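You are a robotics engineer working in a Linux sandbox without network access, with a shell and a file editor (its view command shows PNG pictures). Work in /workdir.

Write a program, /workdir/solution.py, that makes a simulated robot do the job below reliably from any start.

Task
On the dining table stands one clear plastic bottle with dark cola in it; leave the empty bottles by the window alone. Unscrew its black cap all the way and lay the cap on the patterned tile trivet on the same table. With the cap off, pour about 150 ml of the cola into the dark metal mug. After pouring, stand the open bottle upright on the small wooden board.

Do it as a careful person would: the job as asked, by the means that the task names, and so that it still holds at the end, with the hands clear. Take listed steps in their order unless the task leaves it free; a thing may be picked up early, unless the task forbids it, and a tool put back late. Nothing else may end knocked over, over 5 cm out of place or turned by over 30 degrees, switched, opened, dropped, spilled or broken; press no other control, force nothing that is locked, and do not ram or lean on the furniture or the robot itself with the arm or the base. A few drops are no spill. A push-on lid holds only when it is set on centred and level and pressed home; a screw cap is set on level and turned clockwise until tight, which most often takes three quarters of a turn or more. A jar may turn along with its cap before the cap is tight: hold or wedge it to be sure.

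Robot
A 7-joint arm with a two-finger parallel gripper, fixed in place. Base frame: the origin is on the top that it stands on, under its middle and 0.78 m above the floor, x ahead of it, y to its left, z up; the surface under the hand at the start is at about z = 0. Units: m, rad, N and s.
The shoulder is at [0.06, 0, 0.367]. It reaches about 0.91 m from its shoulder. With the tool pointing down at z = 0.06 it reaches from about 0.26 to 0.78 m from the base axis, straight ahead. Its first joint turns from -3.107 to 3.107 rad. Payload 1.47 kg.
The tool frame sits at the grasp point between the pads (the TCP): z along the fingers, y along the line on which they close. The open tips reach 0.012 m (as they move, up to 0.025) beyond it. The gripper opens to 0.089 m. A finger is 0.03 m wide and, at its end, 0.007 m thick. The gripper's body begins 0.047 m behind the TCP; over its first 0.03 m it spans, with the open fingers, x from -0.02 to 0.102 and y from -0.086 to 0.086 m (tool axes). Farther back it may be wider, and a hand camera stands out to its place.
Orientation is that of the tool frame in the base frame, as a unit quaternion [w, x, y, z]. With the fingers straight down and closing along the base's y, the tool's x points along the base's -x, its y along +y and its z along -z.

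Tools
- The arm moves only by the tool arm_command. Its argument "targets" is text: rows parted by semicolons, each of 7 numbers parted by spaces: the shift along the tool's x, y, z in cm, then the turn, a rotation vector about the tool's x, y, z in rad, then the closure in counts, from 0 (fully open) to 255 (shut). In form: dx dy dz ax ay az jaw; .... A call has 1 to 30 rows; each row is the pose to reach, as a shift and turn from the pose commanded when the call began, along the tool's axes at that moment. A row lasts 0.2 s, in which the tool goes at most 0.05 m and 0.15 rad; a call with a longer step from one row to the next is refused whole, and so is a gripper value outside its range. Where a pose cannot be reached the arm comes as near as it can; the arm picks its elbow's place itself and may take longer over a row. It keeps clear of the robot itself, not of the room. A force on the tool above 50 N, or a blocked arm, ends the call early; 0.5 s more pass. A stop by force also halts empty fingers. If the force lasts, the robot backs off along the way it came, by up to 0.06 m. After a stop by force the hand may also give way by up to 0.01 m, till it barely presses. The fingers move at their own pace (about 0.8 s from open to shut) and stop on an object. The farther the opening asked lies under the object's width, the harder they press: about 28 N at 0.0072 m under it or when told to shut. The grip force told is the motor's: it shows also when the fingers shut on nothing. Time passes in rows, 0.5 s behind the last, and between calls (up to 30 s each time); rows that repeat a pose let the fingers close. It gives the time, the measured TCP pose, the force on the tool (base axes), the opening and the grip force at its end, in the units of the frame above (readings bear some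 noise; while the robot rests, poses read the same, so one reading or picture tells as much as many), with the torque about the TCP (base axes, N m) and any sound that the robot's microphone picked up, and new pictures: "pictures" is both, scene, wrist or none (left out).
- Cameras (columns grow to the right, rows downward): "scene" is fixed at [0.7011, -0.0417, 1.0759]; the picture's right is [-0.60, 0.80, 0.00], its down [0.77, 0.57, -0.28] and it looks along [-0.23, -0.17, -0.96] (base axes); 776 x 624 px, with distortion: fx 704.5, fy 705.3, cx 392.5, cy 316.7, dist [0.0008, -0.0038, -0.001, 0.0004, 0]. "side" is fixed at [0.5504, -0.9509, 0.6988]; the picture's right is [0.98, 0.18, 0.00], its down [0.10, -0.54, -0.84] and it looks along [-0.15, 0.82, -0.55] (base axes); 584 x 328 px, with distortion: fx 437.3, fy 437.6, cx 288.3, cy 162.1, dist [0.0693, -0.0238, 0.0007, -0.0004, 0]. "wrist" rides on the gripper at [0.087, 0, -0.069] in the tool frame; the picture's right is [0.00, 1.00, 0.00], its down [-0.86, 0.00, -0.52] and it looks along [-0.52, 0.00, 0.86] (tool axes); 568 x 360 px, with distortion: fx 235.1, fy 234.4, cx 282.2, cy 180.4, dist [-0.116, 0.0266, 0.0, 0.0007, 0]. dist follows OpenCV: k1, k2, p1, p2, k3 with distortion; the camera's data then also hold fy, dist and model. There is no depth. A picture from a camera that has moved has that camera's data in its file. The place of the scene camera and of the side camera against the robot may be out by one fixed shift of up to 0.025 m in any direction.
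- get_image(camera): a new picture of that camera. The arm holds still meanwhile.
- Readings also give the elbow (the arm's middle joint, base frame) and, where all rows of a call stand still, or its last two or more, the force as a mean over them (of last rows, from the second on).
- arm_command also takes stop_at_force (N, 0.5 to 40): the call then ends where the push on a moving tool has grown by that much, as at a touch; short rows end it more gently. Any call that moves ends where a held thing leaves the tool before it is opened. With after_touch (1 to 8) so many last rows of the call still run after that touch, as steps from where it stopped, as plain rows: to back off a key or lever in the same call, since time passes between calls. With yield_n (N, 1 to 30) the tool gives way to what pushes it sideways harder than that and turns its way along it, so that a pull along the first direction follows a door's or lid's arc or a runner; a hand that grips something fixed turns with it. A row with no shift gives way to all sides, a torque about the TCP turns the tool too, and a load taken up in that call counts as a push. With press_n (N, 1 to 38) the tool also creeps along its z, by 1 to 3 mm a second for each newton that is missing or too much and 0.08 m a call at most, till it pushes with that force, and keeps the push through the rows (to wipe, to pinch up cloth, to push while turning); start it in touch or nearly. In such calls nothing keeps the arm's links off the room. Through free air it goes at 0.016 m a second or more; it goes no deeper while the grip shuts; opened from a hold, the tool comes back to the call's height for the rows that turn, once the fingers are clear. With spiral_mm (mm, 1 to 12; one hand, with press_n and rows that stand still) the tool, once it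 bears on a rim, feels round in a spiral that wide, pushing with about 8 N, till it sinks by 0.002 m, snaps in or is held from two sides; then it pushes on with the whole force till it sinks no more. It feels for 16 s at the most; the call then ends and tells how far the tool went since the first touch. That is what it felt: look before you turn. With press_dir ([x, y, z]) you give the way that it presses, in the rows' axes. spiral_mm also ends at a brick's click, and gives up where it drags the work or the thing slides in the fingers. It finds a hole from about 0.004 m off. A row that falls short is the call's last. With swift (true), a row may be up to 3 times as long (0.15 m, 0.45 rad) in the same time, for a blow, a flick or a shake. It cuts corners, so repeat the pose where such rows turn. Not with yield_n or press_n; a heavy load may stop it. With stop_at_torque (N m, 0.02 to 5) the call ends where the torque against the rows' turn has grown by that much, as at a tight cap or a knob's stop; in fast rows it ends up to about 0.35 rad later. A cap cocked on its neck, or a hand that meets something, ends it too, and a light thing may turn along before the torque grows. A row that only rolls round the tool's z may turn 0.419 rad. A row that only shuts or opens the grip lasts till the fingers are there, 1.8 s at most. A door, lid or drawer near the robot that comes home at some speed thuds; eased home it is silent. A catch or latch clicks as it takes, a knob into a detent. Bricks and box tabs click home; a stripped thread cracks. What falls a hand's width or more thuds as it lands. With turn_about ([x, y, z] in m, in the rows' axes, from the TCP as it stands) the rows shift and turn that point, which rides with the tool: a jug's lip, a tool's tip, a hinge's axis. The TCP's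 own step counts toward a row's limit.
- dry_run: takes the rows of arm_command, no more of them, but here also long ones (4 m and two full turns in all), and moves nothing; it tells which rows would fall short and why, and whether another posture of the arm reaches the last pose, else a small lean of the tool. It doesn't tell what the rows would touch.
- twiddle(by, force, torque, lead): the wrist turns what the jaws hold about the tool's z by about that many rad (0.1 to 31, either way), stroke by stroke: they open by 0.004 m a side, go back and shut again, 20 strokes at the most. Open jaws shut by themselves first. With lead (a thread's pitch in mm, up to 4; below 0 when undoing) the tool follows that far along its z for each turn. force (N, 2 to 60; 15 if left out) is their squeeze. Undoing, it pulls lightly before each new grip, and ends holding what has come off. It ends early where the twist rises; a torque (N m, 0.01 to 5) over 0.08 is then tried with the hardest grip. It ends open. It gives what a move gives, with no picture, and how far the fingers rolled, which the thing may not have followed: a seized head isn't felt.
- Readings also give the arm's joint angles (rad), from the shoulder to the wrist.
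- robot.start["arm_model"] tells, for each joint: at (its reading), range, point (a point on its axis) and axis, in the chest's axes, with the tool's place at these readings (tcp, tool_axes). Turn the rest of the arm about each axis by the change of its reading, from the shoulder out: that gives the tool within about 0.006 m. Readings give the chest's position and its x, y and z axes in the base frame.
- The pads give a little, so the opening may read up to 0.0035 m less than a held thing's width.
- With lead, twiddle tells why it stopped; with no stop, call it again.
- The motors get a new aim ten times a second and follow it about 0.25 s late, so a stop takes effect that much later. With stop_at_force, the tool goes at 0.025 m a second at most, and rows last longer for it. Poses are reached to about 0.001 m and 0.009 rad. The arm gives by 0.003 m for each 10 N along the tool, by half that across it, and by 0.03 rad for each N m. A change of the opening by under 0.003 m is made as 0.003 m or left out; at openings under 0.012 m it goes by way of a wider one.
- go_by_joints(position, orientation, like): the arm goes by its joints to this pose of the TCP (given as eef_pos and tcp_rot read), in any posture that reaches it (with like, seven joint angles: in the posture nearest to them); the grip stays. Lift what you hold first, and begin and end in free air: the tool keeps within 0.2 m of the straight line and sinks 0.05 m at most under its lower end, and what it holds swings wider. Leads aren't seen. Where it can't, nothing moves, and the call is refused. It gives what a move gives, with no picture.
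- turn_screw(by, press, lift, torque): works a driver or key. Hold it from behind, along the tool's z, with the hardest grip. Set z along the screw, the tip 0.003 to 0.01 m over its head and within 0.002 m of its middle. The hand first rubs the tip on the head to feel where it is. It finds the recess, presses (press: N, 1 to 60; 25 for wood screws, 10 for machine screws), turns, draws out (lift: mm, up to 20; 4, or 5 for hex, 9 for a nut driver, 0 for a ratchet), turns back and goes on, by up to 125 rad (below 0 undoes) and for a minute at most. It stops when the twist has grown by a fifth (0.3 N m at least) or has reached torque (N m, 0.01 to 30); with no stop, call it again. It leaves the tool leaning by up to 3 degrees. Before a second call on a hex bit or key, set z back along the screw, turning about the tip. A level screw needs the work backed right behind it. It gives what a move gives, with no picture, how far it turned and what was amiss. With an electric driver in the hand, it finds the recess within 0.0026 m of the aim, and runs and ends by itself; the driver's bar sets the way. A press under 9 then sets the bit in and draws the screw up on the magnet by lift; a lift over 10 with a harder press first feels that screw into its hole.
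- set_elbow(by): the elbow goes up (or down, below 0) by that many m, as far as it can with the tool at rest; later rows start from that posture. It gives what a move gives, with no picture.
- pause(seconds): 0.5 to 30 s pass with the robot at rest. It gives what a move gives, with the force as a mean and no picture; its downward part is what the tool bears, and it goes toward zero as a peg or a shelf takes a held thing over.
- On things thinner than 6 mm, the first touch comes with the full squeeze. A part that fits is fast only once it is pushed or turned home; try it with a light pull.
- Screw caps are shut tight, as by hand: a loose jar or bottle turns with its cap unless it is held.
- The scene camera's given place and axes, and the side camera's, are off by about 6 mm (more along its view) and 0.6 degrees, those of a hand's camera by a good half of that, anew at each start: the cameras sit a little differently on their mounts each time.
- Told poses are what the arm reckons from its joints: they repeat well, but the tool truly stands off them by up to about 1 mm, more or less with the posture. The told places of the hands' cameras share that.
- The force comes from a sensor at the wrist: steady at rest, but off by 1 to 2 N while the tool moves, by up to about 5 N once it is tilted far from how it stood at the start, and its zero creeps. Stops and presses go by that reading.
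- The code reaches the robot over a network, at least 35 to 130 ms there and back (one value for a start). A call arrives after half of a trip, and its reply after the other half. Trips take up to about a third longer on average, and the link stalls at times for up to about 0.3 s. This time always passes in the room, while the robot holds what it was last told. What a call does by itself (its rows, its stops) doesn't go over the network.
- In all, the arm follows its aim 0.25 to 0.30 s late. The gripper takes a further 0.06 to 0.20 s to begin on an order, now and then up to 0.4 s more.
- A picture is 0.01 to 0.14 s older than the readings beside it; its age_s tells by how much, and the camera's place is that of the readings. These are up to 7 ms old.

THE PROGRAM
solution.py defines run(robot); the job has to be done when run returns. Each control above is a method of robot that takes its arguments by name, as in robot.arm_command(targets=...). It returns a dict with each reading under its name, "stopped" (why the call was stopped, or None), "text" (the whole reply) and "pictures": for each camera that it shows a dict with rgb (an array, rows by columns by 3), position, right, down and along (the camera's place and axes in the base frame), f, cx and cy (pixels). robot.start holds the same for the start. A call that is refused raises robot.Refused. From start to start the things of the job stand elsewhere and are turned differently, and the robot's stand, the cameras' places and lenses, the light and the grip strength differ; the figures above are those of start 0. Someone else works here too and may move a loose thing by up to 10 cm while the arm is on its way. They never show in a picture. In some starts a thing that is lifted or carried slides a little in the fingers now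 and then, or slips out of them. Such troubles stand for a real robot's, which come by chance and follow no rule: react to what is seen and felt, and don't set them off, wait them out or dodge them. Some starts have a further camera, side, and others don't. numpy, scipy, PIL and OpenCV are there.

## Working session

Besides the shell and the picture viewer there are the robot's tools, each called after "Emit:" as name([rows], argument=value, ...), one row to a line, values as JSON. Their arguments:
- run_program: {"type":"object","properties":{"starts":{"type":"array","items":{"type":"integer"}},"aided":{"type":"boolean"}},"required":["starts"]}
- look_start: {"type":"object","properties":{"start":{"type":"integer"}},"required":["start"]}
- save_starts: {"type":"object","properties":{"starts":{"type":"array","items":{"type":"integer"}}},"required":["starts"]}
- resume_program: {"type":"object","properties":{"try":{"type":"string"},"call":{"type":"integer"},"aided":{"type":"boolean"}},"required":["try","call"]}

Start 0 reads:
time: 0.0
eef_pos: [0.3223, -0.2951, 0.3903]
tcp_rot: [0.0, 0.0, 1.0, 0.0]
ft_force: [0.0, 0.0, 0.0]
moment: [0.0, 0.0, 0.0]
grip_width: 0.0887
grasp_force: 0.0
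joint angles: [-0.927, -0.283, 0.073, 2.15, 0.021, 1.276, 2.278]
elbow: [0.0441, 0.0279, 0.663]
chest position: [0.0, 0.0002, 0.367]
chest axes: [[1.0, 0.0, 0.0], [0.0, 1.0, 0.0], [0.0, 0.0, 1.0]]
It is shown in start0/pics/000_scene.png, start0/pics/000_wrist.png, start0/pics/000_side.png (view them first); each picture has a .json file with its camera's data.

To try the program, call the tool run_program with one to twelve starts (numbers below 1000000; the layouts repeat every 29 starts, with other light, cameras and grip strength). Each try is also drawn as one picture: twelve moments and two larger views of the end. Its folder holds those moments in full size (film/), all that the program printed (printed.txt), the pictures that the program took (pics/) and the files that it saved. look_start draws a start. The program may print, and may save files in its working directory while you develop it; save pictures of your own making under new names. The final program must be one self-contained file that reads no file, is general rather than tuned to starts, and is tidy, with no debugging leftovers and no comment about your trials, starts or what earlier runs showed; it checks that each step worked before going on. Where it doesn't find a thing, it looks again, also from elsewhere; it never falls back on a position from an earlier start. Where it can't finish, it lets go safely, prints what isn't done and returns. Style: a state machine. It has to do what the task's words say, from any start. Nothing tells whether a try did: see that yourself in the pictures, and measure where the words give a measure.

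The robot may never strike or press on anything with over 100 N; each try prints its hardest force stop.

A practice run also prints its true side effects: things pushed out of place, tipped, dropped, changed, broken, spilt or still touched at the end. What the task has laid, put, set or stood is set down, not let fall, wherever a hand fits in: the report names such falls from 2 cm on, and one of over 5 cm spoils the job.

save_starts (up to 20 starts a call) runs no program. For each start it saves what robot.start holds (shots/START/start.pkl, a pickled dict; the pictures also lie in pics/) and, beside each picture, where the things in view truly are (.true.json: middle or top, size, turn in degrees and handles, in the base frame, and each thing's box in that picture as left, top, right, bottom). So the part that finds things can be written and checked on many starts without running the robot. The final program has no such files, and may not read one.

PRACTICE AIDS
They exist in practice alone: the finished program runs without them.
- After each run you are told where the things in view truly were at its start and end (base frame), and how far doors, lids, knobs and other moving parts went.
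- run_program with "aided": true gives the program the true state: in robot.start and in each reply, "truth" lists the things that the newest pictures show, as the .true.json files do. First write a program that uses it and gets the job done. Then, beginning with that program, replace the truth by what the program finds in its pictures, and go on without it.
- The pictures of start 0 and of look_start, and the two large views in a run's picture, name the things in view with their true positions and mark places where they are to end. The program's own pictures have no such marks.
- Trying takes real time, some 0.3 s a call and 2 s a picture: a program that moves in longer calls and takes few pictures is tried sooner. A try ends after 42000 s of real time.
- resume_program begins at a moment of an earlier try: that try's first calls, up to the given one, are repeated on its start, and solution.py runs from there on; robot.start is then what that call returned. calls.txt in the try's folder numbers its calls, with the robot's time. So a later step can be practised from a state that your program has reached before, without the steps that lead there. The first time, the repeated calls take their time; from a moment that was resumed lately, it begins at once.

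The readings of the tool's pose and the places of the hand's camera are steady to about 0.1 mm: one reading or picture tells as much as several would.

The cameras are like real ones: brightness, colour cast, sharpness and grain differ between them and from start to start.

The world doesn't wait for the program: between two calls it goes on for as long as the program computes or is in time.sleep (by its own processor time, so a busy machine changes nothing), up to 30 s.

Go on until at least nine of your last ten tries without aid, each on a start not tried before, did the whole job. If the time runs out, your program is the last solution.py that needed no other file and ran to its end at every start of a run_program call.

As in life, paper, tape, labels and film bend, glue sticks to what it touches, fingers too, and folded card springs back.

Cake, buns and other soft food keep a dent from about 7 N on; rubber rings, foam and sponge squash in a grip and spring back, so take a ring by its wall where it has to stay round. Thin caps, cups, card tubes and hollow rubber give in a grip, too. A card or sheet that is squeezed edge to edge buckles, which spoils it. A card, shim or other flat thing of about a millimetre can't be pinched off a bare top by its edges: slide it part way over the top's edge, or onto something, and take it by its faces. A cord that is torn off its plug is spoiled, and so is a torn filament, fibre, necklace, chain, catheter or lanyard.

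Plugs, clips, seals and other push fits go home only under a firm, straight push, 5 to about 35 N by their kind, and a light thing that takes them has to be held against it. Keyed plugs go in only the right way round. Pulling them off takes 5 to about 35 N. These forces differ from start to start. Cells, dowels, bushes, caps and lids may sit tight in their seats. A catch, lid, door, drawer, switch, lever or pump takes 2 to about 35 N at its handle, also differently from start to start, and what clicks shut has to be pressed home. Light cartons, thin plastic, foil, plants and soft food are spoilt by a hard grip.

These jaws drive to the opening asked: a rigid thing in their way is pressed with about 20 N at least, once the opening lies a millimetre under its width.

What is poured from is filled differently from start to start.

```bash
cd /workdir; ls -laR . | head -50; for f in start0/pics/*.json; do echo $f; cat $f; echo; done; nproc; free -g; python3 -c "import cv2, numpy, scipy; print(cv2.__version__, numpy.__version__, scipy.__version__)"
```

```text
.:
total 16
drwxr-xr-x  4 agent agent 4096 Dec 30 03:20 .
drwxr-xr-x 22 root  root  4096 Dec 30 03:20 ..
drwxr-xr-x  2 agent agent 4096 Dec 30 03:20 pics
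drwxr-xr-x  3 agent agent 4096 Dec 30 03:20 start0

./pics:
total 8
drwxr-xr-x 2 agent agent 4096 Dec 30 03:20 .
drwxr-xr-x 4 agent agent 4096 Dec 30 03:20 ..

./start0:
total 12
drwxr-xr-x 3 agent agent 4096 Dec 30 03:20 .
drwxr-xr-x 4 agent agent 4096 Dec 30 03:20 ..
drwxr-xr-x 2 agent agent 4096 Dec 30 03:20 pics

./start0/pics:
total 1180
drwxr-xr-x 2 agent agent   4096 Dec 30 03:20 .
drwxr-xr-x 3 agent agent   4096 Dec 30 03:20 ..
-rw-r--r-- 1 agent agent    273 Jan  1  1970 000_scene.json
-rw-r--r-- 1 agent agent 639177 Jan  1  1970 000_scene.png
-rw-r--r-- 1 agent agent    276 Jan  1  1970 000_side.json
-rw-r--r-- 1 agent agent 257364 Jan  1  1970 000_side.png
-rw-r--r-- 1 agent agent    269 Jan  1  1970 000_wrist.json
-rw-r--r-- 1 agent agent 284949 Jan  1  1970 000_wrist.png
start0/pics/000_scene.json
{"position": [0.7011, -0.0417, 1.0759], "right": [-0.5995, 0.8004, 0.0], "down": [0.7676, 0.5749, -0.2836], "along": [-0.227, -0.17, -0.959], "f": 704.5, "cx": 392.5, "cy": 316.7, "fy": 705.3, "dist": [0.0008, -0.0038, -0.001, 0.0004, 0], "model": "radial", "age_s": 0.048}
start0/pics/000_side.json
{"position": [0.5504, -0.9509, 0.6988], "right": [0.9828, 0.1847, 0.0], "down": [0.1008, -0.5366, -0.8378], "along": [-0.1547, 0.8234, -0.546], "f": 437.3, "cx": 288.3, "cy": 162.1, "fy": 437.6, "dist": [0.0693, -0.0238, 0.0007, -0.0004, 0], "model": "radial", "age_s": 0.038}
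start0/pics/000_wrist.json
{"position": [0.2362, -0.295, 0.4605], "right": [0.0007, 1.0, 0.0013], "down": [0.8557, -0.0013, 0.5174], "along": [0.5174, 0.0008, -0.8557], "f": 235.1, "cx": 282.2, "cy": 180.4, "fy": 234.4, "dist": [-0.116, 0.0266, 0.0, 0.0007, 0], "model": "radial", "age_s": 0.033}
2
               total        used        free      shared  buff/cache   available
Mem:               3           0           3           0           0           3
Swap:              0           0           0
4.12.0 2.3.5 1.16.1
```

View /workdir/start0/pics/000_scene.png

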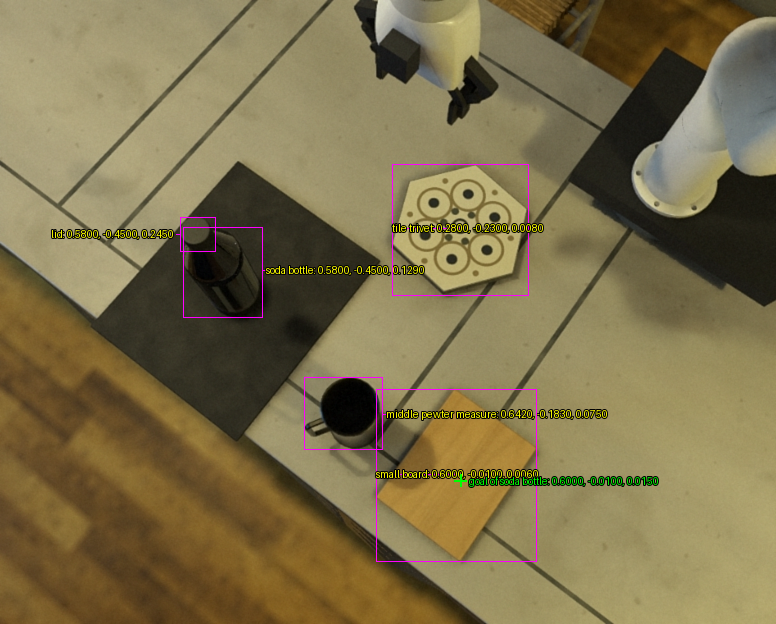

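View /workdir/start0/pics/000_wrist.png

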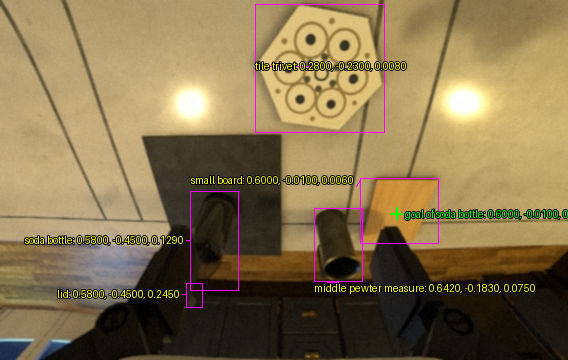

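View /workdir/start0/pics/000_side.png

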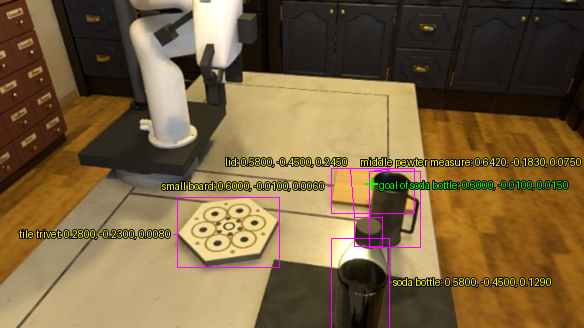

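Emit:
save_starts(starts=[0,1,2,3,4,5,6,7,8,9,10,11,12,13,14,15,16,17,18,19])

```text
shots/0: start.pkl, pics/000_scene.true.json, pics/000_wrist.true.json, pics/000_side.true.json
shots/1: start.pkl, pics/000_scene.true.json, pics/000_wrist.true.json, pics/000_side.true.json
shots/2: start.pkl, pics/000_scene.true.json, pics/000_wrist.true.json, pics/000_side.true.json
shots/3: start.pkl, pics/000_scene.true.json, pics/000_wrist.true.json, pics/000_side.true.json
shots/4: start.pkl, pics/000_scene.true.json, pics/000_wrist.true.json, pics/000_side.true.json
shots/5: start.pkl, pics/000_scene.true.json, pics/000_wrist.true.json, pics/000_side.true.json
shots/6: start.pkl, pics/000_scene.true.json, pics/000_wrist.true.json, pics/000_side.true.json
shots/7: start.pkl, pics/000_scene.true.json, pics/000_wrist.true.json, pics/000_side.true.json
shots/8: start.pkl, pics/000_scene.true.json, pics/000_wrist.true.json, pics/000_side.true.json
shots/9: start.pkl, pics/000_scene.true.json, pics/000_wrist.true.json, pics/000_side.true.json
shots/10: start.pkl, pics/000_scene.true.json, pics/000_wrist.true.json, pics/000_side.true.json
shots/11: start.pkl, pics/000_scene.true.json, pics/000_wrist.true.json, pics/000_side.true.json
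shots/12: start.pkl, pics/000_scene.true.json, pics/000_wrist.true.json, pics/000_side.true.json
shots/13: start.pkl, pics/000_scene.true.json, pics/000_wrist.true.json, pics/000_side.true.json
shots/14: start.pkl, pics/000_scene.true.json, pics/000_wrist.true.json, pics/000_side.true.json
shots/15: start.pkl, pics/000_scene.true.json, pics/000_wrist.true.json, pics/000_side.true.json
shots/16: start.pkl, pics/000_scene.true.json, pics/000_wrist.true.json, pics/000_side.true.json
shots/17: start.pkl, pics/000_scene.true.json, pics/000_wrist.true.json, pics/000_side.true.json
shots/18: start.pkl, pics/000_scene.true.json, pics/000_wrist.true.json, pics/000_side.true.json
shots/19: start.pkl, pics/000_scene.true.json, pics/000_wrist.true.json, pics/000_side.true.json
```

```bash
cd /workdir; ls; ls shots/0 shots/0/pics; cat shots/0/pics/000_scene.true.json; echo; python3 -c "
import pickle
d=pickle.load(open('shots/0/start.pkl','rb'))
for k,v in d.items():
    if k=='pictures':
        for c,p in v.items(): print(c,{a:(b if a!='rgb' else b.shape) for a,b in p.items()})
    else: print(k,repr(v))
"
```

```text
pics
shots
start0
shots/0:
pics
start.pkl

shots/0/pics:
000_scene.json
000_scene.png
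000_scene.true.json
000_side.json
000_side.png
000_side.true.json
000_wrist.json
000_wrist.png
000_wrist.true.json
{"time_s": 0.0, "things": [{"name": "soda bottle", "centre": [0.58, -0.45, 0.129], "size": [0.08, 0.08, 0.248], "yaw": 0.0, "tilt": 0, "foot_top_z": [0.005, 0.253], "box": [183, 227, 262, 317]}, {"name": "middle pewter measure", "centre": [0.642, -0.183, 0.075], "size": [0.108, 0.08, 0.151], "yaw": -31.0, "tilt": 0, "foot_top_z": [0.0, 0.151], "box": [304, 377, 382, 449]}, {"name": "small board", "centre": [0.6, -0.01, 0.006], "size": [0.2, 0.15, 0.012], "yaw": 0.0, "tilt": 0, "foot_top_z": [0.0, 0.012], "box": [376, 389, 536, 561]}, {"name": "lid", "centre": [0.58, -0.45, 0.245], "size": [0.038, 0.038, 0.024], "yaw": 0.0, "tilt": 0, "foot_top_z": [0.233, 0.257], "box": [180, 217, 215, 251]}, {"name": "tile trivet", "centre": [0.28, -0.23, 0.008], "size": [0.23, 0.199, 0.016], "yaw": 22.0, "tilt": 0, "foot_top_z": [0.0, 0.016], "box": [392, 164, 528, 295]}]}
stopped None
text 'time: 0.0\neef_pos: [0.3223, -0.2951, 0.3903]\ntcp_rot: [0.0, 0.0, 1.0, 0.0]\nft_force: [0.0, 0.0, 0.0]\nmoment: [0.0, 0.0, 0.0]\ngrip_width: 0.0887\ngrasp_force: 0.0\njoint angles: [-0.927, -0.283, 0.073, 2.15, 0.021, 1.276, 2.278]\nelbow: [0.0441, 0.0279, 0.663]\nchest position: [0.0, 0.0002, 0.367]\nchest axes: [[1.0, 0.0, 0.0], [0.0, 1.0, 0.0], [0.0, 0.0, 1.0]]'
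time 0.0
eef_pos [0.3223, -0.2951, 0.3903]
tcp_rot [0.0, 0.0, 1.0, 0.0]
ft_force [0.0, 0.0, 0.0]
moment [0.0, 0.0, 0.0]
grip_width 0.0887
grasp_force 0.0
joint angles [-0.927, -0.283, 0.073, 2.15, 0.021, 1.276, 2.278]
elbow [0.0441, 0.0279, 0.663]
chest position [0.0, 0.0002, 0.367]
chest axes [[1.0, 0.0, 0.0], [0.0, 1.0, 0.0], [0.0, 0.0, 1.0]]
scene {'position': array([ 0.7011, -0.0417,  1.0759]), 'right': array([-0.5995,  0.8004,  0.    ]), 'down': array([ 0.7676,  0.5749, -0.2836]), 'along': array([-0.227, -0.17 , -0.959]), 'f': 704.5, 'cx': 392.5, 'cy': 316.7, 'fy': 705.3, 'dist': array([ 0.0008, -0.0038, -0.001 ,  0.0004,  0.    ]), 'model': 'radial', 'age_s': 0.048, 'rgb': (624, 776, 3)}
wrist {'position': array([ 0.2362, -0.295 ,  0.4605]), 'right': array([7.0e-04, 1.0e+00, 1.3e-03]), 'down': array([ 0.8557, -0.0013,  0.5174]), 'along': array([ 5.174e-01,  8.000e-04, -8.557e-01]), 'f': 235.1, 'cx': 282.2, 'cy': 180.4, 'fy': 234.4, 'dist': array([-0.116 ,  0.0266,  0.    ,  0.0007,  0.    ]), 'model': 'radial', 'age_s': 0.033, 'rgb': (360, 568, 3)}
side {'position': array([ 0.5504, -0.9509,  0.6988]), 'right': array([0.9828, 0.1847, 0.    ]), 'down': array([ 0.1008, -0.5366, -0.8378]), 'along': array([-0.1547,  0.8234, -0.546 ]), 'f': 437.3, 'cx': 288.3, 'cy': 162.1, 'fy': 437.6, 'dist': array([ 0.0693, -0.0238,  0.0007, -0.0004,  0.    ]), 'model': 'radial', 'age_s': 0.038, 'rgb': (328, 584, 3)}
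arm_model {'at': [-0.92694, -0.28344, 0.07295, 2.14955, 0.02147, 1.27496, 2.27818], 'range': [[-3.05433, 3.05433], [-2.02458, 2.05949], [-3.05433, 3.05433], [-0.05236, 3.15905], [-3.05433, 3.05433], [-1.65806, 3.10669], [-3.05433, 3.05433]], 'point': [[0.06, 0.0, 0.0], [0.06, 0.0, 0.0], [0.0108, 0.0655, 0.2813], [0.044, 0.0276, 0.296], [0.2729, -0.2374, 0.2702], [0.2729, -0.2374, 0.2702], [0.3223, -0.2951, 0.1732]], 'axis': [[0.0, 0.0, 1.0], [0.7998, 0.6003, 0.0], [-0.1679, 0.2237, 0.9601], [0.7557, 0.6546, -0.0204], [0.6218, -0.7269, -0.2917], [0.7599, 0.65, 0.0001], [0.0, 0.0002, -1.0]], 'slides': [False, False, False, False, False, False, False], 'tcp': [0.3223, -0.2951, 0.0234], 'tool_axes': [[-1.0, -0.0003, 0.0], [-0.0003, 1.0, 0.0002], [0.0, 0.0002, -1.0]]}
```

Emit:
save_starts(starts=[20,21,22,23,24,25,26,27,28,29,30,31,32,33,34,35,36,37,38,39])

```text
shots/20: start.pkl, pics/000_scene.true.json, pics/000_wrist.true.json, pics/000_side.true.json
shots/21: start.pkl, pics/000_scene.true.json, pics/000_wrist.true.json, pics/000_side.true.json
shots/22: start.pkl, pics/000_scene.true.json, pics/000_wrist.true.json, pics/000_side.true.json
shots/23: start.pkl, pics/000_scene.true.json, pics/000_wrist.true.json, pics/000_side.true.json
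shots/24: start.pkl, pics/000_scene.true.json, pics/000_wrist.true.json, pics/000_side.true.json
shots/25: start.pkl, pics/000_scene.true.json, pics/000_wrist.true.json, pics/000_side.true.json
shots/26: start.pkl, pics/000_scene.true.json, pics/000_wrist.true.json, pics/000_side.true.json
shots/27: start.pkl, pics/000_scene.true.json, pics/000_wrist.true.json, pics/000_side.true.json
shots/28: start.pkl, pics/000_scene.true.json, pics/000_wrist.true.json, pics/000_side.true.json
shots/29: start.pkl, pics/000_scene.true.json, pics/000_wrist.true.json, pics/000_side.true.json
shots/30: start.pkl, pics/000_scene.true.json, pics/000_wrist.true.json, pics/000_side.true.json
shots/31: start.pkl, pics/000_scene.true.json, pics/000_wrist.true.json, pics/000_side.true.json
shots/32: start.pkl, pics/000_scene.true.json, pics/000_wrist.true.json, pics/000_side.true.json
shots/33: start.pkl, pics/000_scene.true.json, pics/000_wrist.true.json, pics/000_side.true.json
shots/34: start.pkl, pics/000_scene.true.json, pics/000_wrist.true.json, pics/000_side.true.json
shots/35: start.pkl, pics/000_scene.true.json, pics/000_wrist.true.json, pics/000_side.true.json
shots/36: start.pkl, pics/000_scene.true.json, pics/000_wrist.true.json, pics/000_side.true.json
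shots/37: start.pkl, pics/000_scene.true.json, pics/000_wrist.true.json, pics/000_side.true.json
shots/38: start.pkl, pics/000_scene.true.json, pics/000_wrist.true.json, pics/000_side.true.json
shots/39: start.pkl, pics/000_scene.true.json, pics/000_wrist.true.json, pics/000_side.true.json
```

```bash
cd /workdir; python3 -c "
import pickle,json,glob,os
import numpy as np
for s in range(40):
    d=pickle.load(open(f'shots/{s}/start.pkl','rb'))
    th={}
    for f in glob.glob(f'shots/{s}/pics/*.true.json'):
        for t in json.load(open(f))['things']: th[t['name']]=t
    print(s,list(d['pictures']),d['eef_pos'],d['tcp_rot'],d['pictures']['scene']['position'],d['pictures']['scene']['rgb'].shape, d['pictures']['wrist']['rgb'].shape, d['chest position'])
    for n,t in sorted(th.items()): print('    ',n,t['centre'],t['size'],t['yaw'],t['foot_top_z'])
"
```

```text
0 ['scene', 'wrist', 'side'] [0.3223, -0.2951, 0.3903] [0.0, 0.0, 1.0, 0.0] [ 0.7011 -0.0417  1.0759] (624, 776, 3) (360, 568, 3) [0.0, 0.0002, 0.367]
     lid [0.58, -0.45, 0.245] [0.038, 0.038, 0.024] 0.0 [0.233, 0.257]
     middle pewter measure [0.642, -0.183, 0.075] [0.108, 0.08, 0.151] -31.0 [0.0, 0.151]
     small board [0.6, -0.01, 0.006] [0.2, 0.15, 0.012] 0.0 [0.0, 0.012]
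     soda bottle [0.58, -0.45, 0.129] [0.08, 0.08, 0.248] 0.0 [0.005, 0.253]
     tile trivet [0.28, -0.23, 0.008] [0.23, 0.199, 0.016] 22.0 [0.0, 0.016]
1 ['scene', 'wrist', 'side'] [0.3988, 0.0017, 0.4658] [0.001, 0.001, 1.0, 0.0] [0.3079 0.2251 1.1491] (624, 776, 3) (360, 568, 3) [-0.0, 0.0, 0.3669]
     lid [0.693, 0.127, 0.245] [0.038, 0.038, 0.024] 45.0 [0.233, 0.257]
     middle pewter measure [0.502, 0.329, 0.075] [0.108, 0.08, 0.151] 144.0 [0.0, 0.151]
     small board [0.396, 0.452, 0.006] [0.2, 0.15, 0.012] 45.0 [0.0, 0.012]
     soda bottle [0.693, 0.127, 0.129] [0.08, 0.08, 0.248] 45.0 [0.005, 0.253]
2 ['scene', 'wrist', 'side'] [0.4244, 0.0515, 0.4878] [0.0, 0.001, 1.0, 0.003] [0.5064 0.421  1.1078] (624, 776, 3) (360, 568, 3) [-0.0001, -0.0, 0.3671]
     lid [0.693, 0.127, 0.245] [0.038, 0.038, 0.024] 45.0 [0.233, 0.257]
     middle pewter measure [0.51, 0.327, 0.075] [0.108, 0.08, 0.151] 85.0 [0.0, 0.151]
     small board [0.396, 0.452, 0.006] [0.2, 0.15, 0.012] 45.0 [0.0, 0.012]
     soda bottle [0.693, 0.127, 0.129] [0.08, 0.08, 0.248] 45.0 [0.005, 0.253]
3 ['scene', 'wrist', 'side'] [0.3081, 0.4361, 0.4528] [0.0, 0.0, 1.0, 0.001] [0.4994 0.0948 1.1439] (624, 776, 3) (360, 568, 3) [-0.0, -0.0001, 0.367]
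     middle pewter measure [0.417, 0.306, 0.075] [0.108, 0.08, 0.151] -39.0 [0.0, 0.151]
     small board [0.361, 0.488, 0.006] [0.2, 0.15, 0.012] 45.0 [0.0, 0.012]
     soda bottle [0.658, 0.163, 0.129] [0.08, 0.08, 0.248] 45.0 [0.005, 0.253]
4 ['scene', 'wrist', 'side'] [0.3747, 0.2687, 0.4766] [-0.001, 0.0, 1.0, 0.0] [0.6934 0.3357 1.0809] (624, 776, 3) (360, 568, 3) [-0.0001, -0.0, 0.3672]
     lid [0.693, 0.127, 0.245] [0.038, 0.038, 0.024] 45.0 [0.233, 0.257]
     middle pewter measure [0.571, 0.358, 0.075] [0.108, 0.08, 0.151] 136.0 [0.0, 0.151]
     small board [0.396, 0.452, 0.006] [0.2, 0.15, 0.012] 45.0 [0.0, 0.012]
     soda bottle [0.693, 0.127, 0.129] [0.08, 0.08, 0.248] 45.0 [0.005, 0.253]
5 ['scene', 'wrist', 'side'] [0.3761, -0.0072, 0.405] [0.0, 0.0, 1.0, 0.0] [0.4006 0.2566 1.1408] (624, 776, 3) (360, 568, 3) [-0.0001, 0.0001, 0.3671]
     lid [0.728, 0.092, 0.245] [0.038, 0.038, 0.024] 45.0 [0.233, 0.257]
     middle pewter measure [0.3, 0.274, 0.075] [0.108, 0.08, 0.151] 72.0 [0.0, 0.151]
     small board [0.431, 0.417, 0.006] [0.2, 0.15, 0.012] 45.0 [0.0, 0.012]
     soda bottle [0.728, 0.092, 0.129] [0.08, 0.08, 0.248] 45.0 [0.005, 0.253]
     tile trivet [0.361, 0.035, 0.008] [0.23, 0.199, 0.016] 67.0 [0.0, 0.016]
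6 ['scene', 'wrist', 'side'] [0.3784, 0.1004, 0.4055] [0.0, 0.0, 1.0, 0.0] [0.2539 0.442  1.0952] (624, 776, 3) (360, 568, 3) [0.0, -0.0001, 0.3671]
     lid [0.693, 0.127, 0.245] [0.038, 0.038, 0.024] 45.0 [0.233, 0.257]
     middle pewter measure [0.582, 0.346, 0.075] [0.108, 0.08, 0.151] 31.0 [0.0, 0.151]
     small board [0.396, 0.452, 0.006] [0.2, 0.15, 0.012] 45.0 [0.0, 0.012]
     soda bottle [0.693, 0.127, 0.129] [0.08, 0.08, 0.248] 45.0 [0.005, 0.253]
     tile trivet [0.325, 0.071, 0.008] [0.23, 0.199, 0.016] 67.0 [0.0, 0.016]
7 ['scene', 'wrist', 'side'] [0.3553, 0.1728, 0.4402] [0.0, 0.0, 1.0, 0.0] [0.5965 0.1094 1.1233] (624, 776, 3) (360, 568, 3) [-0.0, 0.0001, 0.367]
     lid [0.658, 0.163, 0.245] [0.038, 0.038, 0.024] 45.0 [0.233, 0.257]
     middle pewter measure [0.394, 0.304, 0.075] [0.108, 0.08, 0.151] 145.0 [0.0, 0.151]
     small board [0.361, 0.488, 0.006] [0.2, 0.15, 0.012] 45.0 [0.0, 0.012]
     soda bottle [0.658, 0.163, 0.129] [0.08, 0.08, 0.248] 45.0 [0.005, 0.253]
     tile trivet [0.29, 0.106, 0.008] [0.23, 0.199, 0.016] 67.0 [0.0, 0.016]
8 ['scene', 'wrist', 'side'] [0.3276, 0.3265, 0.4506] [0.0, 0.0, 1.0, 0.0] [ 0.6534 -0.0391  1.0887] (624, 776, 3) (360, 568, 3) [0.0003, 0.0003, 0.3671]
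     middle pewter measure [0.531, 0.367, 0.075] [0.108, 0.08, 0.151] -180.0 [0.0, 0.151]
     small board [0.396, 0.453, 0.006] [0.2, 0.15, 0.012] 45.0 [0.0, 0.012]
     soda bottle [0.693, 0.127, 0.129] [0.08, 0.08, 0.248] 45.0 [0.005, 0.253]
9 ['scene', 'wrist', 'side'] [0.3621, 0.0744, 0.463] [0.0, 0.0, 1.0, 0.0] [0.4834 0.1862 1.1452] (624, 776, 3) (360, 568, 3) [0.0, 0.0001, 0.367]
     lid [0.728, 0.092, 0.245] [0.038, 0.038, 0.024] 45.0 [0.233, 0.257]
     middle pewter measure [0.292, 0.264, 0.075] [0.108, 0.08, 0.151] 24.0 [0.0, 0.151]
     small board [0.431, 0.417, 0.006] [0.2, 0.15, 0.012] 45.0 [0.0, 0.012]
     soda bottle [0.728, 0.092, 0.129] [0.08, 0.08, 0.248] 45.0 [0.005, 0.253]
10 ['scene', 'wrist', 'side'] [0.3718, 0.1223, 0.3884] [0.001, -0.001, 1.0, -0.001] [0.288  0.3836 1.1065] (624, 776, 3) (360, 568, 3) [-0.0001, -0.0001, 0.3669]
     lid [0.693, 0.127, 0.245] [0.038, 0.038, 0.024] 45.0 [0.233, 0.257]
     middle pewter measure [0.613, 0.376, 0.075] [0.108, 0.08, 0.151] -65.0 [0.0, 0.151]
     small board [0.396, 0.452, 0.006] [0.2, 0.15, 0.012] 45.0 [0.0, 0.012]
     soda bottle [0.693, 0.127, 0.129] [0.08, 0.08, 0.248] 45.0 [0.005, 0.253]
     tile trivet [0.325, 0.071, 0.008] [0.23, 0.199, 0.016] 67.0 [0.0, 0.016]
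11 ['scene', 'wrist', 'side'] [0.3746, -0.1246, 0.4639] [0.0, 0.001, 1.0, 0.0] [0.4918 0.2295 1.1275] (624, 776, 3) (360, 568, 3) [0.0, 0.0, 0.3671]
     lid [0.693, 0.056, 0.245] [0.038, 0.038, 0.024] 45.0 [0.233, 0.257]
     middle pewter measure [0.549, 0.283, 0.075] [0.108, 0.08, 0.151] 104.0 [0.0, 0.151]
     small board [0.396, 0.382, 0.006] [0.2, 0.15, 0.012] 45.0 [0.0, 0.012]
     soda bottle [0.693, 0.056, 0.129] [0.08, 0.08, 0.248] 45.0 [0.005, 0.253]
12 ['scene', 'wrist', 'side'] [0.2016, 0.3538, 0.4447] [0.0, -0.001, 1.0, 0.0] [ 0.4797 -0.0016  1.1155] (624, 776, 3) (360, 568, 3) [0.0, -0.0001, 0.3671]
     middle pewter measure [0.541, 0.43, 0.075] [0.108, 0.08, 0.151] -24.0 [0.0, 0.151]
     small board [0.361, 0.488, 0.006] [0.2, 0.15, 0.012] 45.0 [0.0, 0.012]
     soda bottle [0.658, 0.163, 0.129] [0.08, 0.08, 0.248] 45.0 [0.005, 0.253]
13 ['scene', 'wrist', 'side'] [0.4432, 0.2482, 0.4452] [0.0, 0.0, 1.0, 0.0] [0.306  0.0312 1.1474] (624, 776, 3) (360, 568, 3) [0.0, 0.0003, 0.3669]
     lid [0.658, 0.163, 0.245] [0.038, 0.038, 0.024] 45.0 [0.233, 0.257]
     middle pewter measure [0.245, 0.356, 0.075] [0.108, 0.08, 0.151] -144.0 [0.0, 0.151]
     small board [0.361, 0.488, 0.006] [0.2, 0.15, 0.012] 45.0 [0.0, 0.012]
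     soda bottle [0.658, 0.163, 0.129] [0.08, 0.08, 0.248] 45.0 [0.005, 0.253]
14 ['scene', 'wrist', 'side'] [0.3858, 0.2545, 0.4931] [0.0, 0.0, 1.0, 0.001] [0.5892 0.3508 1.4766] (624, 776, 3) (360, 568, 3) [-0.0001, -0.0, 0.3671]
     lid [0.658, 0.163, 0.245] [0.038, 0.038, 0.024] 45.0 [0.233, 0.257]
     middle pewter measure [0.506, 0.4, 0.075] [0.108, 0.08, 0.151] 71.0 [0.0, 0.151]
     small board [0.361, 0.488, 0.006] [0.2, 0.15, 0.012] 45.0 [0.0, 0.012]
     soda bottle [0.658, 0.163, 0.129] [0.08, 0.08, 0.248] 45.0 [0.005, 0.253]
15 ['scene', 'wrist', 'side'] [0.3583, -0.0335, 0.4137] [0.0, 0.0, 1.0, 0.0] [0.3726 0.1061 1.1443] (624, 776, 3) (360, 568, 3) [-0.0001, 0.0, 0.3669]
     lid [0.693, 0.127, 0.245] [0.038, 0.038, 0.024] 45.0 [0.233, 0.257]
     middle pewter measure [0.562, 0.388, 0.075] [0.108, 0.08, 0.151] -26.0 [0.0, 0.151]
     small board [0.396, 0.452, 0.006] [0.2, 0.15, 0.012] 45.0 [0.0, 0.012]
     soda bottle [0.693, 0.127, 0.129] [0.08, 0.08, 0.248] 45.0 [0.005, 0.253]
     tile trivet [0.325, 0.071, 0.008] [0.23, 0.199, 0.016] 67.0 [0.0, 0.016]
16 ['scene', 'wrist', 'side'] [0.1883, 0.3377, 0.475] [0.0, 0.0, 1.0, 0.0] [0.6737 0.1349 1.0998] (624, 776, 3) (360, 568, 3) [-0.0001, -0.0001, 0.3669]
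     middle pewter measure [0.494, 0.371, 0.075] [0.108, 0.08, 0.151] -113.0 [0.0, 0.151]
     small board [0.361, 0.488, 0.006] [0.2, 0.15, 0.012] 45.0 [0.0, 0.012]
     soda bottle [0.658, 0.163, 0.129] [0.08, 0.08, 0.248] 45.0 [0.005, 0.253]
17 ['scene', 'wrist', 'side'] [0.4634, -0.1923, 0.4176] [0.0, 0.0, 1.0, -0.002] [0.5327 0.059  1.1399] (624, 776, 3) (360, 568, 3) [-0.0, 0.0001, 0.367]
     lid [0.693, 0.127, 0.245] [0.038, 0.038, 0.024] 45.0 [0.233, 0.257]
     middle pewter measure [0.54, 0.387, 0.075] [0.108, 0.08, 0.151] -109.0 [0.0, 0.151]
     small board [0.396, 0.452, 0.006] [0.2, 0.15, 0.012] 45.0 [0.0, 0.012]
     soda bottle [0.693, 0.127, 0.129] [0.08, 0.08, 0.248] 45.0 [0.005, 0.253]
18 ['scene', 'wrist', 'side'] [0.3776, -0.1086, 0.4617] [0.0, -0.001, 1.0, -0.001] [0.5747 0.471  1.0592] (624, 776, 3) (360, 568, 3) [0.0, -0.0001, 0.367]
     middle pewter measure [0.622, 0.372, 0.075] [0.108, 0.08, 0.151] -71.0 [0.0, 0.151]
     small board [0.431, 0.417, 0.006] [0.2, 0.15, 0.012] 45.0 [0.0, 0.012]
     soda bottle [0.728, 0.092, 0.129] [0.08, 0.08, 0.248] 45.0 [0.005, 0.253]
19 ['scene', 'wrist', 'side'] [0.2486, 0.3039, 0.3963] [0.0, 0.0, 1.0, 0.0] [0.5574 0.1348 1.1215] (624, 776, 3) (360, 568, 3) [0.0002, 0.0, 0.3668]
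     middle pewter measure [0.646, 0.32, 0.075] [0.108, 0.08, 0.151] -168.0 [0.0, 0.151]
     small board [0.431, 0.417, 0.006] [0.2, 0.15, 0.012] 45.0 [0.0, 0.012]
     soda bottle [0.728, 0.092, 0.129] [0.08, 0.08, 0.248] 45.0 [0.005, 0.253]
20 ['scene', 'wrist', 'side'] [0.3405, 0.3259, 0.4378] [0.0, 0.0, 1.0, 0.0] [0.4495 0.0014 1.135 ] (624, 776, 3) (360, 568, 3) [-0.0, -0.0, 0.367]
     lid [0.693, 0.127, 0.245] [0.038, 0.038, 0.024] 45.0 [0.233, 0.257]
     middle pewter measure [0.49, 0.269, 0.075] [0.108, 0.08, 0.151] -145.0 [0.0, 0.151]
     small board [0.396, 0.452, 0.006] [0.2, 0.15, 0.012] 45.0 [0.0, 0.012]
     soda bottle [0.693, 0.127, 0.129] [0.08, 0.08, 0.248] 45.0 [0.005, 0.253]
21 ['scene', 'wrist', 'side'] [0.1491, 0.3779, 0.4774] [0.0, 0.001, 1.0, 0.0] [0.674  0.0412 1.0865] (624, 776, 3) (360, 568, 3) [-0.0, -0.0001, 0.367]
     middle pewter measure [0.19, 0.341, 0.075] [0.108, 0.08, 0.151] 78.0 [0.0, 0.151]
     small board [0.361, 0.488, 0.006] [0.2, 0.15, 0.012] 45.0 [0.0, 0.012]
     soda bottle [0.658, 0.163, 0.129] [0.08, 0.08, 0.248] 45.0 [0.005, 0.253]
22 ['scene', 'wrist', 'side'] [0.3943, 0.1665, 0.4311] [0.0, 0.001, 1.0, 0.0] [0.6585 0.3543 1.0889] (624, 776, 3) (360, 568, 3) [-0.0001, 0.0001, 0.3671]
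     lid [0.693, 0.127, 0.245] [0.038, 0.038, 0.024] 45.0 [0.233, 0.257]
     middle pewter measure [0.547, 0.317, 0.075] [0.108, 0.08, 0.151] -127.0 [0.0, 0.151]
     small board [0.396, 0.452, 0.006] [0.2, 0.15, 0.012] 45.0 [0.0, 0.012]
     soda bottle [0.693, 0.127, 0.129] [0.08, 0.08, 0.248] 45.0 [0.005, 0.253]
     tile trivet [0.325, 0.071, 0.008] [0.23, 0.199, 0.016] 67.0 [0.0, 0.016]
23 ['scene', 'wrist', 'side'] [0.3587, 0.2922, 0.4605] [0.001, 0.001, 1.0, 0.0] [0.6801 0.018  1.0882] (624, 776, 3) (360, 568, 3) [-0.0, -0.0, 0.367]
     lid [0.693, 0.127, 0.245] [0.038, 0.038, 0.024] 45.0 [0.233, 0.257]
     middle pewter measure [0.497, 0.261, 0.075] [0.108, 0.08, 0.151] -78.0 [0.0, 0.151]
     small board [0.396, 0.452, 0.006] [0.2, 0.15, 0.012] 45.0 [0.0, 0.012]
     soda bottle [0.693, 0.127, 0.129] [0.08, 0.08, 0.248] 45.0 [0.005, 0.253]
24 ['scene', 'wrist', 'side'] [0.4267, -0.0862, 0.3956] [-0.001, 0.0, 1.0, 0.0] [0.4573 0.3025 1.1405] (624, 776, 3) (360, 568, 3) [-0.0001, -0.0001, 0.3669]
     lid [0.693, 0.127, 0.245] [0.038, 0.038, 0.024] 45.0 [0.233, 0.257]
     middle pewter measure [0.474, 0.31, 0.075] [0.108, 0.08, 0.151] -157.0 [0.0, 0.151]
     small board [0.396, 0.452, 0.006] [0.2, 0.15, 0.012] 45.0 [0.0, 0.012]
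     soda bottle [0.693, 0.127, 0.129] [0.08, 0.08, 0.248] 45.0 [0.005, 0.253]
     tile trivet [0.325, 0.071, 0.008] [0.23, 0.199, 0.016] 67.0 [0.0, 0.016]
25 ['scene', 'wrist', 'side'] [0.4735, -0.087, 0.4365] [0.0, 0.0, 1.0, 0.0] [ 0.5555 -0.0461  1.1163] (624, 776, 3) (360, 568, 3) [0.0, -0.0001, 0.367]
     lid [0.693, 0.127, 0.245] [0.038, 0.038, 0.024] 45.0 [0.233, 0.257]
     middle pewter measure [0.239, 0.302, 0.075] [0.108, 0.08, 0.151] 150.0 [0.0, 0.151]
     small board [0.396, 0.452, 0.006] [0.2, 0.15, 0.012] 45.0 [0.0, 0.012]
     soda bottle [0.693, 0.127, 0.129] [0.08, 0.08, 0.248] 45.0 [0.005, 0.253]
26 ['scene', 'wrist', 'side'] [0.4187, 0.3151, 0.461] [0.0, 0.0, 1.0, 0.0] [0.5981 0.3973 1.1021] (624, 776, 3) (360, 568, 3) [-0.0001, -0.0002, 0.3671]
     lid [0.658, 0.163, 0.245] [0.038, 0.038, 0.024] 45.0 [0.233, 0.257]
     middle pewter measure [0.519, 0.373, 0.075] [0.108, 0.08, 0.151] -137.0 [0.0, 0.151]
     small board [0.361, 0.488, 0.006] [0.2, 0.15, 0.012] 45.0 [0.0, 0.012]
     soda bottle [0.658, 0.163, 0.129] [0.08, 0.08, 0.248] 45.0 [0.005, 0.253]
27 ['scene', 'wrist', 'side'] [0.4694, 0.2542, 0.4308] [0.0, 0.0, 1.0, 0.0] [0.5437 0.2669 1.1027] (624, 776, 3) (360, 568, 3) [-0.0001, 0.0002, 0.367]
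     lid [0.693, 0.057, 0.245] [0.038, 0.038, 0.024] 45.0 [0.233, 0.257]
     middle pewter measure [0.583, 0.326, 0.075] [0.108, 0.08, 0.151] 25.0 [0.0, 0.151]
     small board [0.396, 0.382, 0.006] [0.2, 0.15, 0.012] 45.0 [0.0, 0.012]
     soda bottle [0.693, 0.057, 0.129] [0.08, 0.08, 0.248] 45.0 [0.005, 0.253]
28 ['scene', 'wrist', 'side'] [0.3063, 0.094, 0.4744] [-0.001, 0.001, 1.0, 0.0] [0.6154 0.1502 1.1212] (624, 776, 3) (360, 568, 3) [-0.0002, 0.0, 0.367]
     lid [0.693, 0.127, 0.245] [0.038, 0.038, 0.024] 45.0 [0.233, 0.257]
     middle pewter measure [0.537, 0.289, 0.075] [0.108, 0.08, 0.151] 114.0 [0.0, 0.151]
     small board [0.396, 0.452, 0.006] [0.2, 0.15, 0.012] 45.0 [0.0, 0.012]
     soda bottle [0.693, 0.127, 0.129] [0.08, 0.08, 0.248] 45.0 [0.005, 0.253]
29 ['scene', 'wrist', 'side'] [0.3716, -0.2002, 0.392] [0.0, 0.0, 1.0, 0.0] [ 0.3677 -0.3006  1.1381] (624, 776, 3) (360, 568, 3) [0.0002, -0.0001, 0.3669]
     lid [0.58, -0.45, 0.245] [0.038, 0.038, 0.024] 0.0 [0.233, 0.257]
     middle pewter measure [0.642, -0.183, 0.075] [0.108, 0.08, 0.151] -31.0 [0.0, 0.151]
     small board [0.6, -0.01, 0.006] [0.2, 0.15, 0.012] 0.0 [0.0, 0.012]
     soda bottle [0.58, -0.45, 0.129] [0.08, 0.08, 0.248] 0.0 [0.005, 0.253]
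     tile trivet [0.28, -0.23, 0.008] [0.23, 0.199, 0.016] 22.0 [0.0, 0.016]
30 ['scene', 'wrist', 'side'] [0.3726, -0.0591, 0.4059] [0.0, -0.001, 1.0, 0.0] [ 0.5337 -0.1544  1.0821] (624, 776, 3) (360, 568, 3) [0.0001, -0.0001, 0.3671]
     lid [0.693, 0.127, 0.245] [0.038, 0.038, 0.024] 45.0 [0.233, 0.257]
     middle pewter measure [0.502, 0.329, 0.075] [0.108, 0.08, 0.151] 144.0 [0.0, 0.151]
     small board [0.396, 0.452, 0.006] [0.2, 0.15, 0.012] 45.0 [0.0, 0.012]
     soda bottle [0.693, 0.127, 0.129] [0.08, 0.08, 0.248] 45.0 [0.005, 0.253]
     tile trivet [0.325, 0.071, 0.008] [0.23, 0.199, 0.016] 67.0 [0.0, 0.016]
31 ['scene', 'wrist', 'side'] [0.3906, 0.0207, 0.4721] [-0.001, 0.0, 1.0, 0.001] [0.4728 0.3032 1.1388] (624, 776, 3) (360, 568, 3) [-0.0001, -0.0001, 0.367]
     lid [0.693, 0.127, 0.245] [0.038, 0.038, 0.024] 45.0 [0.233, 0.257]
     middle pewter measure [0.51, 0.327, 0.075] [0.108, 0.08, 0.151] 85.0 [0.0, 0.151]
     small board [0.396, 0.453, 0.006] [0.2, 0.15, 0.012] 45.0 [0.0, 0.012]
     soda bottle [0.693, 0.127, 0.129] [0.08, 0.08, 0.248] 45.0 [0.005, 0.253]
32 ['scene', 'wrist', 'side'] [0.363, 0.147, 0.4498] [0.0, 0.0, 1.0, 0.0] [0.6707 0.1604 1.1021] (624, 776, 3) (360, 568, 3) [-0.0, 0.0001, 0.3671]
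     lid [0.658, 0.163, 0.245] [0.038, 0.038, 0.024] 45.0 [0.233, 0.257]
     middle pewter measure [0.417, 0.306, 0.075] [0.108, 0.08, 0.151] -39.0 [0.0, 0.151]
     small board [0.361, 0.488, 0.006] [0.2, 0.15, 0.012] 45.0 [0.0, 0.012]
     soda bottle [0.658, 0.163, 0.129] [0.08, 0.08, 0.248] 45.0 [0.005, 0.253]
     tile trivet [0.29, 0.106, 0.008] [0.23, 0.199, 0.016] 67.0 [0.0, 0.016]
33 ['scene', 'wrist', 'side'] [0.2542, 0.3697, 0.386] [0.0, -0.001, 1.0, 0.0] [0.298  0.0554 1.1436] (624, 776, 3) (360, 568, 3) [0.0001, -0.0, 0.3669]
     middle pewter measure [0.571, 0.358, 0.075] [0.108, 0.08, 0.151] 136.0 [0.0, 0.151]
     small board [0.396, 0.452, 0.006] [0.2, 0.15, 0.012] 45.0 [0.0, 0.012]
     soda bottle [0.693, 0.127, 0.129] [0.08, 0.08, 0.248] 45.0 [0.005, 0.253]
34 ['scene', 'wrist', 'side'] [0.4143, 0.2424, 0.4735] [0.0, 0.0, 1.0, -0.001] [0.1832 0.0953 1.118 ] (624, 776, 3) (360, 568, 3) [-0.0, -0.0001, 0.3669]
     lid [0.728, 0.092, 0.245] [0.038, 0.038, 0.024] 45.0 [0.233, 0.257]
     middle pewter measure [0.3, 0.274, 0.075] [0.108, 0.08, 0.151] 72.0 [0.0, 0.151]
     small board [0.431, 0.417, 0.006] [0.2, 0.15, 0.012] 45.0 [0.0, 0.012]
     soda bottle [0.728, 0.092, 0.129] [0.08, 0.08, 0.248] 45.0 [0.005, 0.253]
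35 ['scene', 'wrist', 'side'] [0.1941, 0.4016, 0.423] [0.0, 0.0, 1.0, 0.0] [ 0.5153 -0.0039  1.116 ] (624, 776, 3) (360, 568, 3) [-0.0002, 0.0, 0.367]
     middle pewter measure [0.582, 0.346, 0.075] [0.108, 0.08, 0.151] 31.0 [0.0, 0.151]
     small board [0.396, 0.452, 0.006] [0.2, 0.15, 0.012] 45.0 [0.0, 0.012]
     soda bottle [0.693, 0.127, 0.129] [0.08, 0.08, 0.248] 45.0 [0.005, 0.253]
36 ['scene', 'wrist', 'side'] [0.3575, 0.3604, 0.3982] [0.0, 0.0, 1.0, 0.0] [0.6561 0.2102 1.1081] (624, 776, 3) (360, 568, 3) [0.0, -0.0001, 0.3669]
     lid [0.658, 0.163, 0.245] [0.038, 0.038, 0.024] 45.0 [0.233, 0.257]
     middle pewter measure [0.394, 0.304, 0.075] [0.108, 0.08, 0.151] 145.0 [0.0, 0.151]
     small board [0.361, 0.488, 0.006] [0.2, 0.15, 0.012] 45.0 [0.0, 0.012]
     soda bottle [0.658, 0.163, 0.129] [0.08, 0.08, 0.248] 45.0 [0.005, 0.253]
37 ['scene', 'wrist', 'side'] [0.4375, 0.2583, 0.4777] [0.0, 0.0, 1.0, 0.0] [0.8006 0.2009 1.4323] (624, 776, 3) (360, 568, 3) [0.0001, 0.0001, 0.3669]
     lid [0.693, 0.127, 0.245] [0.038, 0.038, 0.024] 45.0 [0.233, 0.257]
     middle pewter measure [0.531, 0.367, 0.075] [0.108, 0.08, 0.151] -180.0 [0.0, 0.151]
     small board [0.396, 0.452, 0.006] [0.2, 0.15, 0.012] 45.0 [0.0, 0.012]
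     soda bottle [0.693, 0.127, 0.129] [0.08, 0.08, 0.248] 45.0 [0.005, 0.253]
38 ['scene', 'wrist', 'side'] [0.3048, 0.098, 0.4698] [0.0, 0.0, 1.0, 0.001] [0.7168 0.2486 1.0891] (624, 776, 3) (360, 568, 3) [-0.0001, -0.0001, 0.3671]
     middle pewter measure [0.292, 0.264, 0.075] [0.108, 0.08, 0.151] 24.0 [0.0, 0.151]
     small board [0.431, 0.417, 0.006] [0.2, 0.15, 0.012] 45.0 [0.0, 0.012]
     soda bottle [0.728, 0.092, 0.129] [0.08, 0.08, 0.248] 45.0 [0.005, 0.253]
39 ['scene', 'wrist', 'side'] [0.442, 0.0517, 0.4946] [0.0, 0.001, 1.0, 0.0] [0.684  0.3757 1.4388] (624, 776, 3) (360, 568, 3) [-0.0, -0.0002, 0.3672]
     lid [0.693, 0.127, 0.245] [0.038, 0.038, 0.024] 45.0 [0.233, 0.257]
     middle pewter measure [0.613, 0.376, 0.075] [0.108, 0.08, 0.151] -65.0 [0.0, 0.151]
     small board [0.396, 0.452, 0.006] [0.2, 0.15, 0.012] 45.0 [0.0, 0.012]
     soda bottle [0.693, 0.127, 0.129] [0.08, 0.08, 0.248] 45.0 [0.005, 0.253]
```

```bash
cd /workdir; mkdir -p dev view; cat > dev/mont.py <<'E'
import sys,cv2,numpy as np
def mont(files,out,cols=3,w=None,labels=None):
    ims=[cv2.imread(f) if isinstance(f,str) else f for f in files]
    if w: ims=[cv2.resize(i,(w,int(i.shape[0]*w/i.shape[1])),interpolation=cv2.INTER_AREA if w<i.shape[1] else cv2.INTER_CUBIC) for i in ims]
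    H=max(i.shape[0] for i in ims);W=max(i.shape[1] for i in ims)
    rows=(len(ims)+cols-1)//cols
    M=np.zeros((rows*H,cols*W,3),np.uint8)
    for k,i in enumerate(ims):
        i=i.copy()
        if labels: cv2.putText(i,str(labels[k]),(4,16),0,0.55,(0,255,255),2)
        M[k//cols*H:k//cols*H+i.shape[0],k%cols*W:k%cols*W+i.shape[1]]=i
    cv2.imwrite(out,M)
if __name__=='__main__':
    out,cols,w=sys.argv[1],int(sys.argv[2]),int(sys.argv[3])
    fs=sys.argv[4:]
    mont(fs,out,cols,w or None,[ '/'.join(f.split('/')[1:]).replace('pics/','').replace('.png','') for f in fs])
E
python3 dev/mont.py view/a.png 4 480 shots/{1,2,3,4,5,6,7,8,9,10,11,12}/pics/000_scene.png
python3 dev/mont.py view/b.png 4 480 shots/{1,2,3,4,5,6,7,8,9,10,11,12}/pics/000_side.png shots/{1,2,3,4,5,6,7,8}/pics/000_wrist.png
```

```text
(no output)
```

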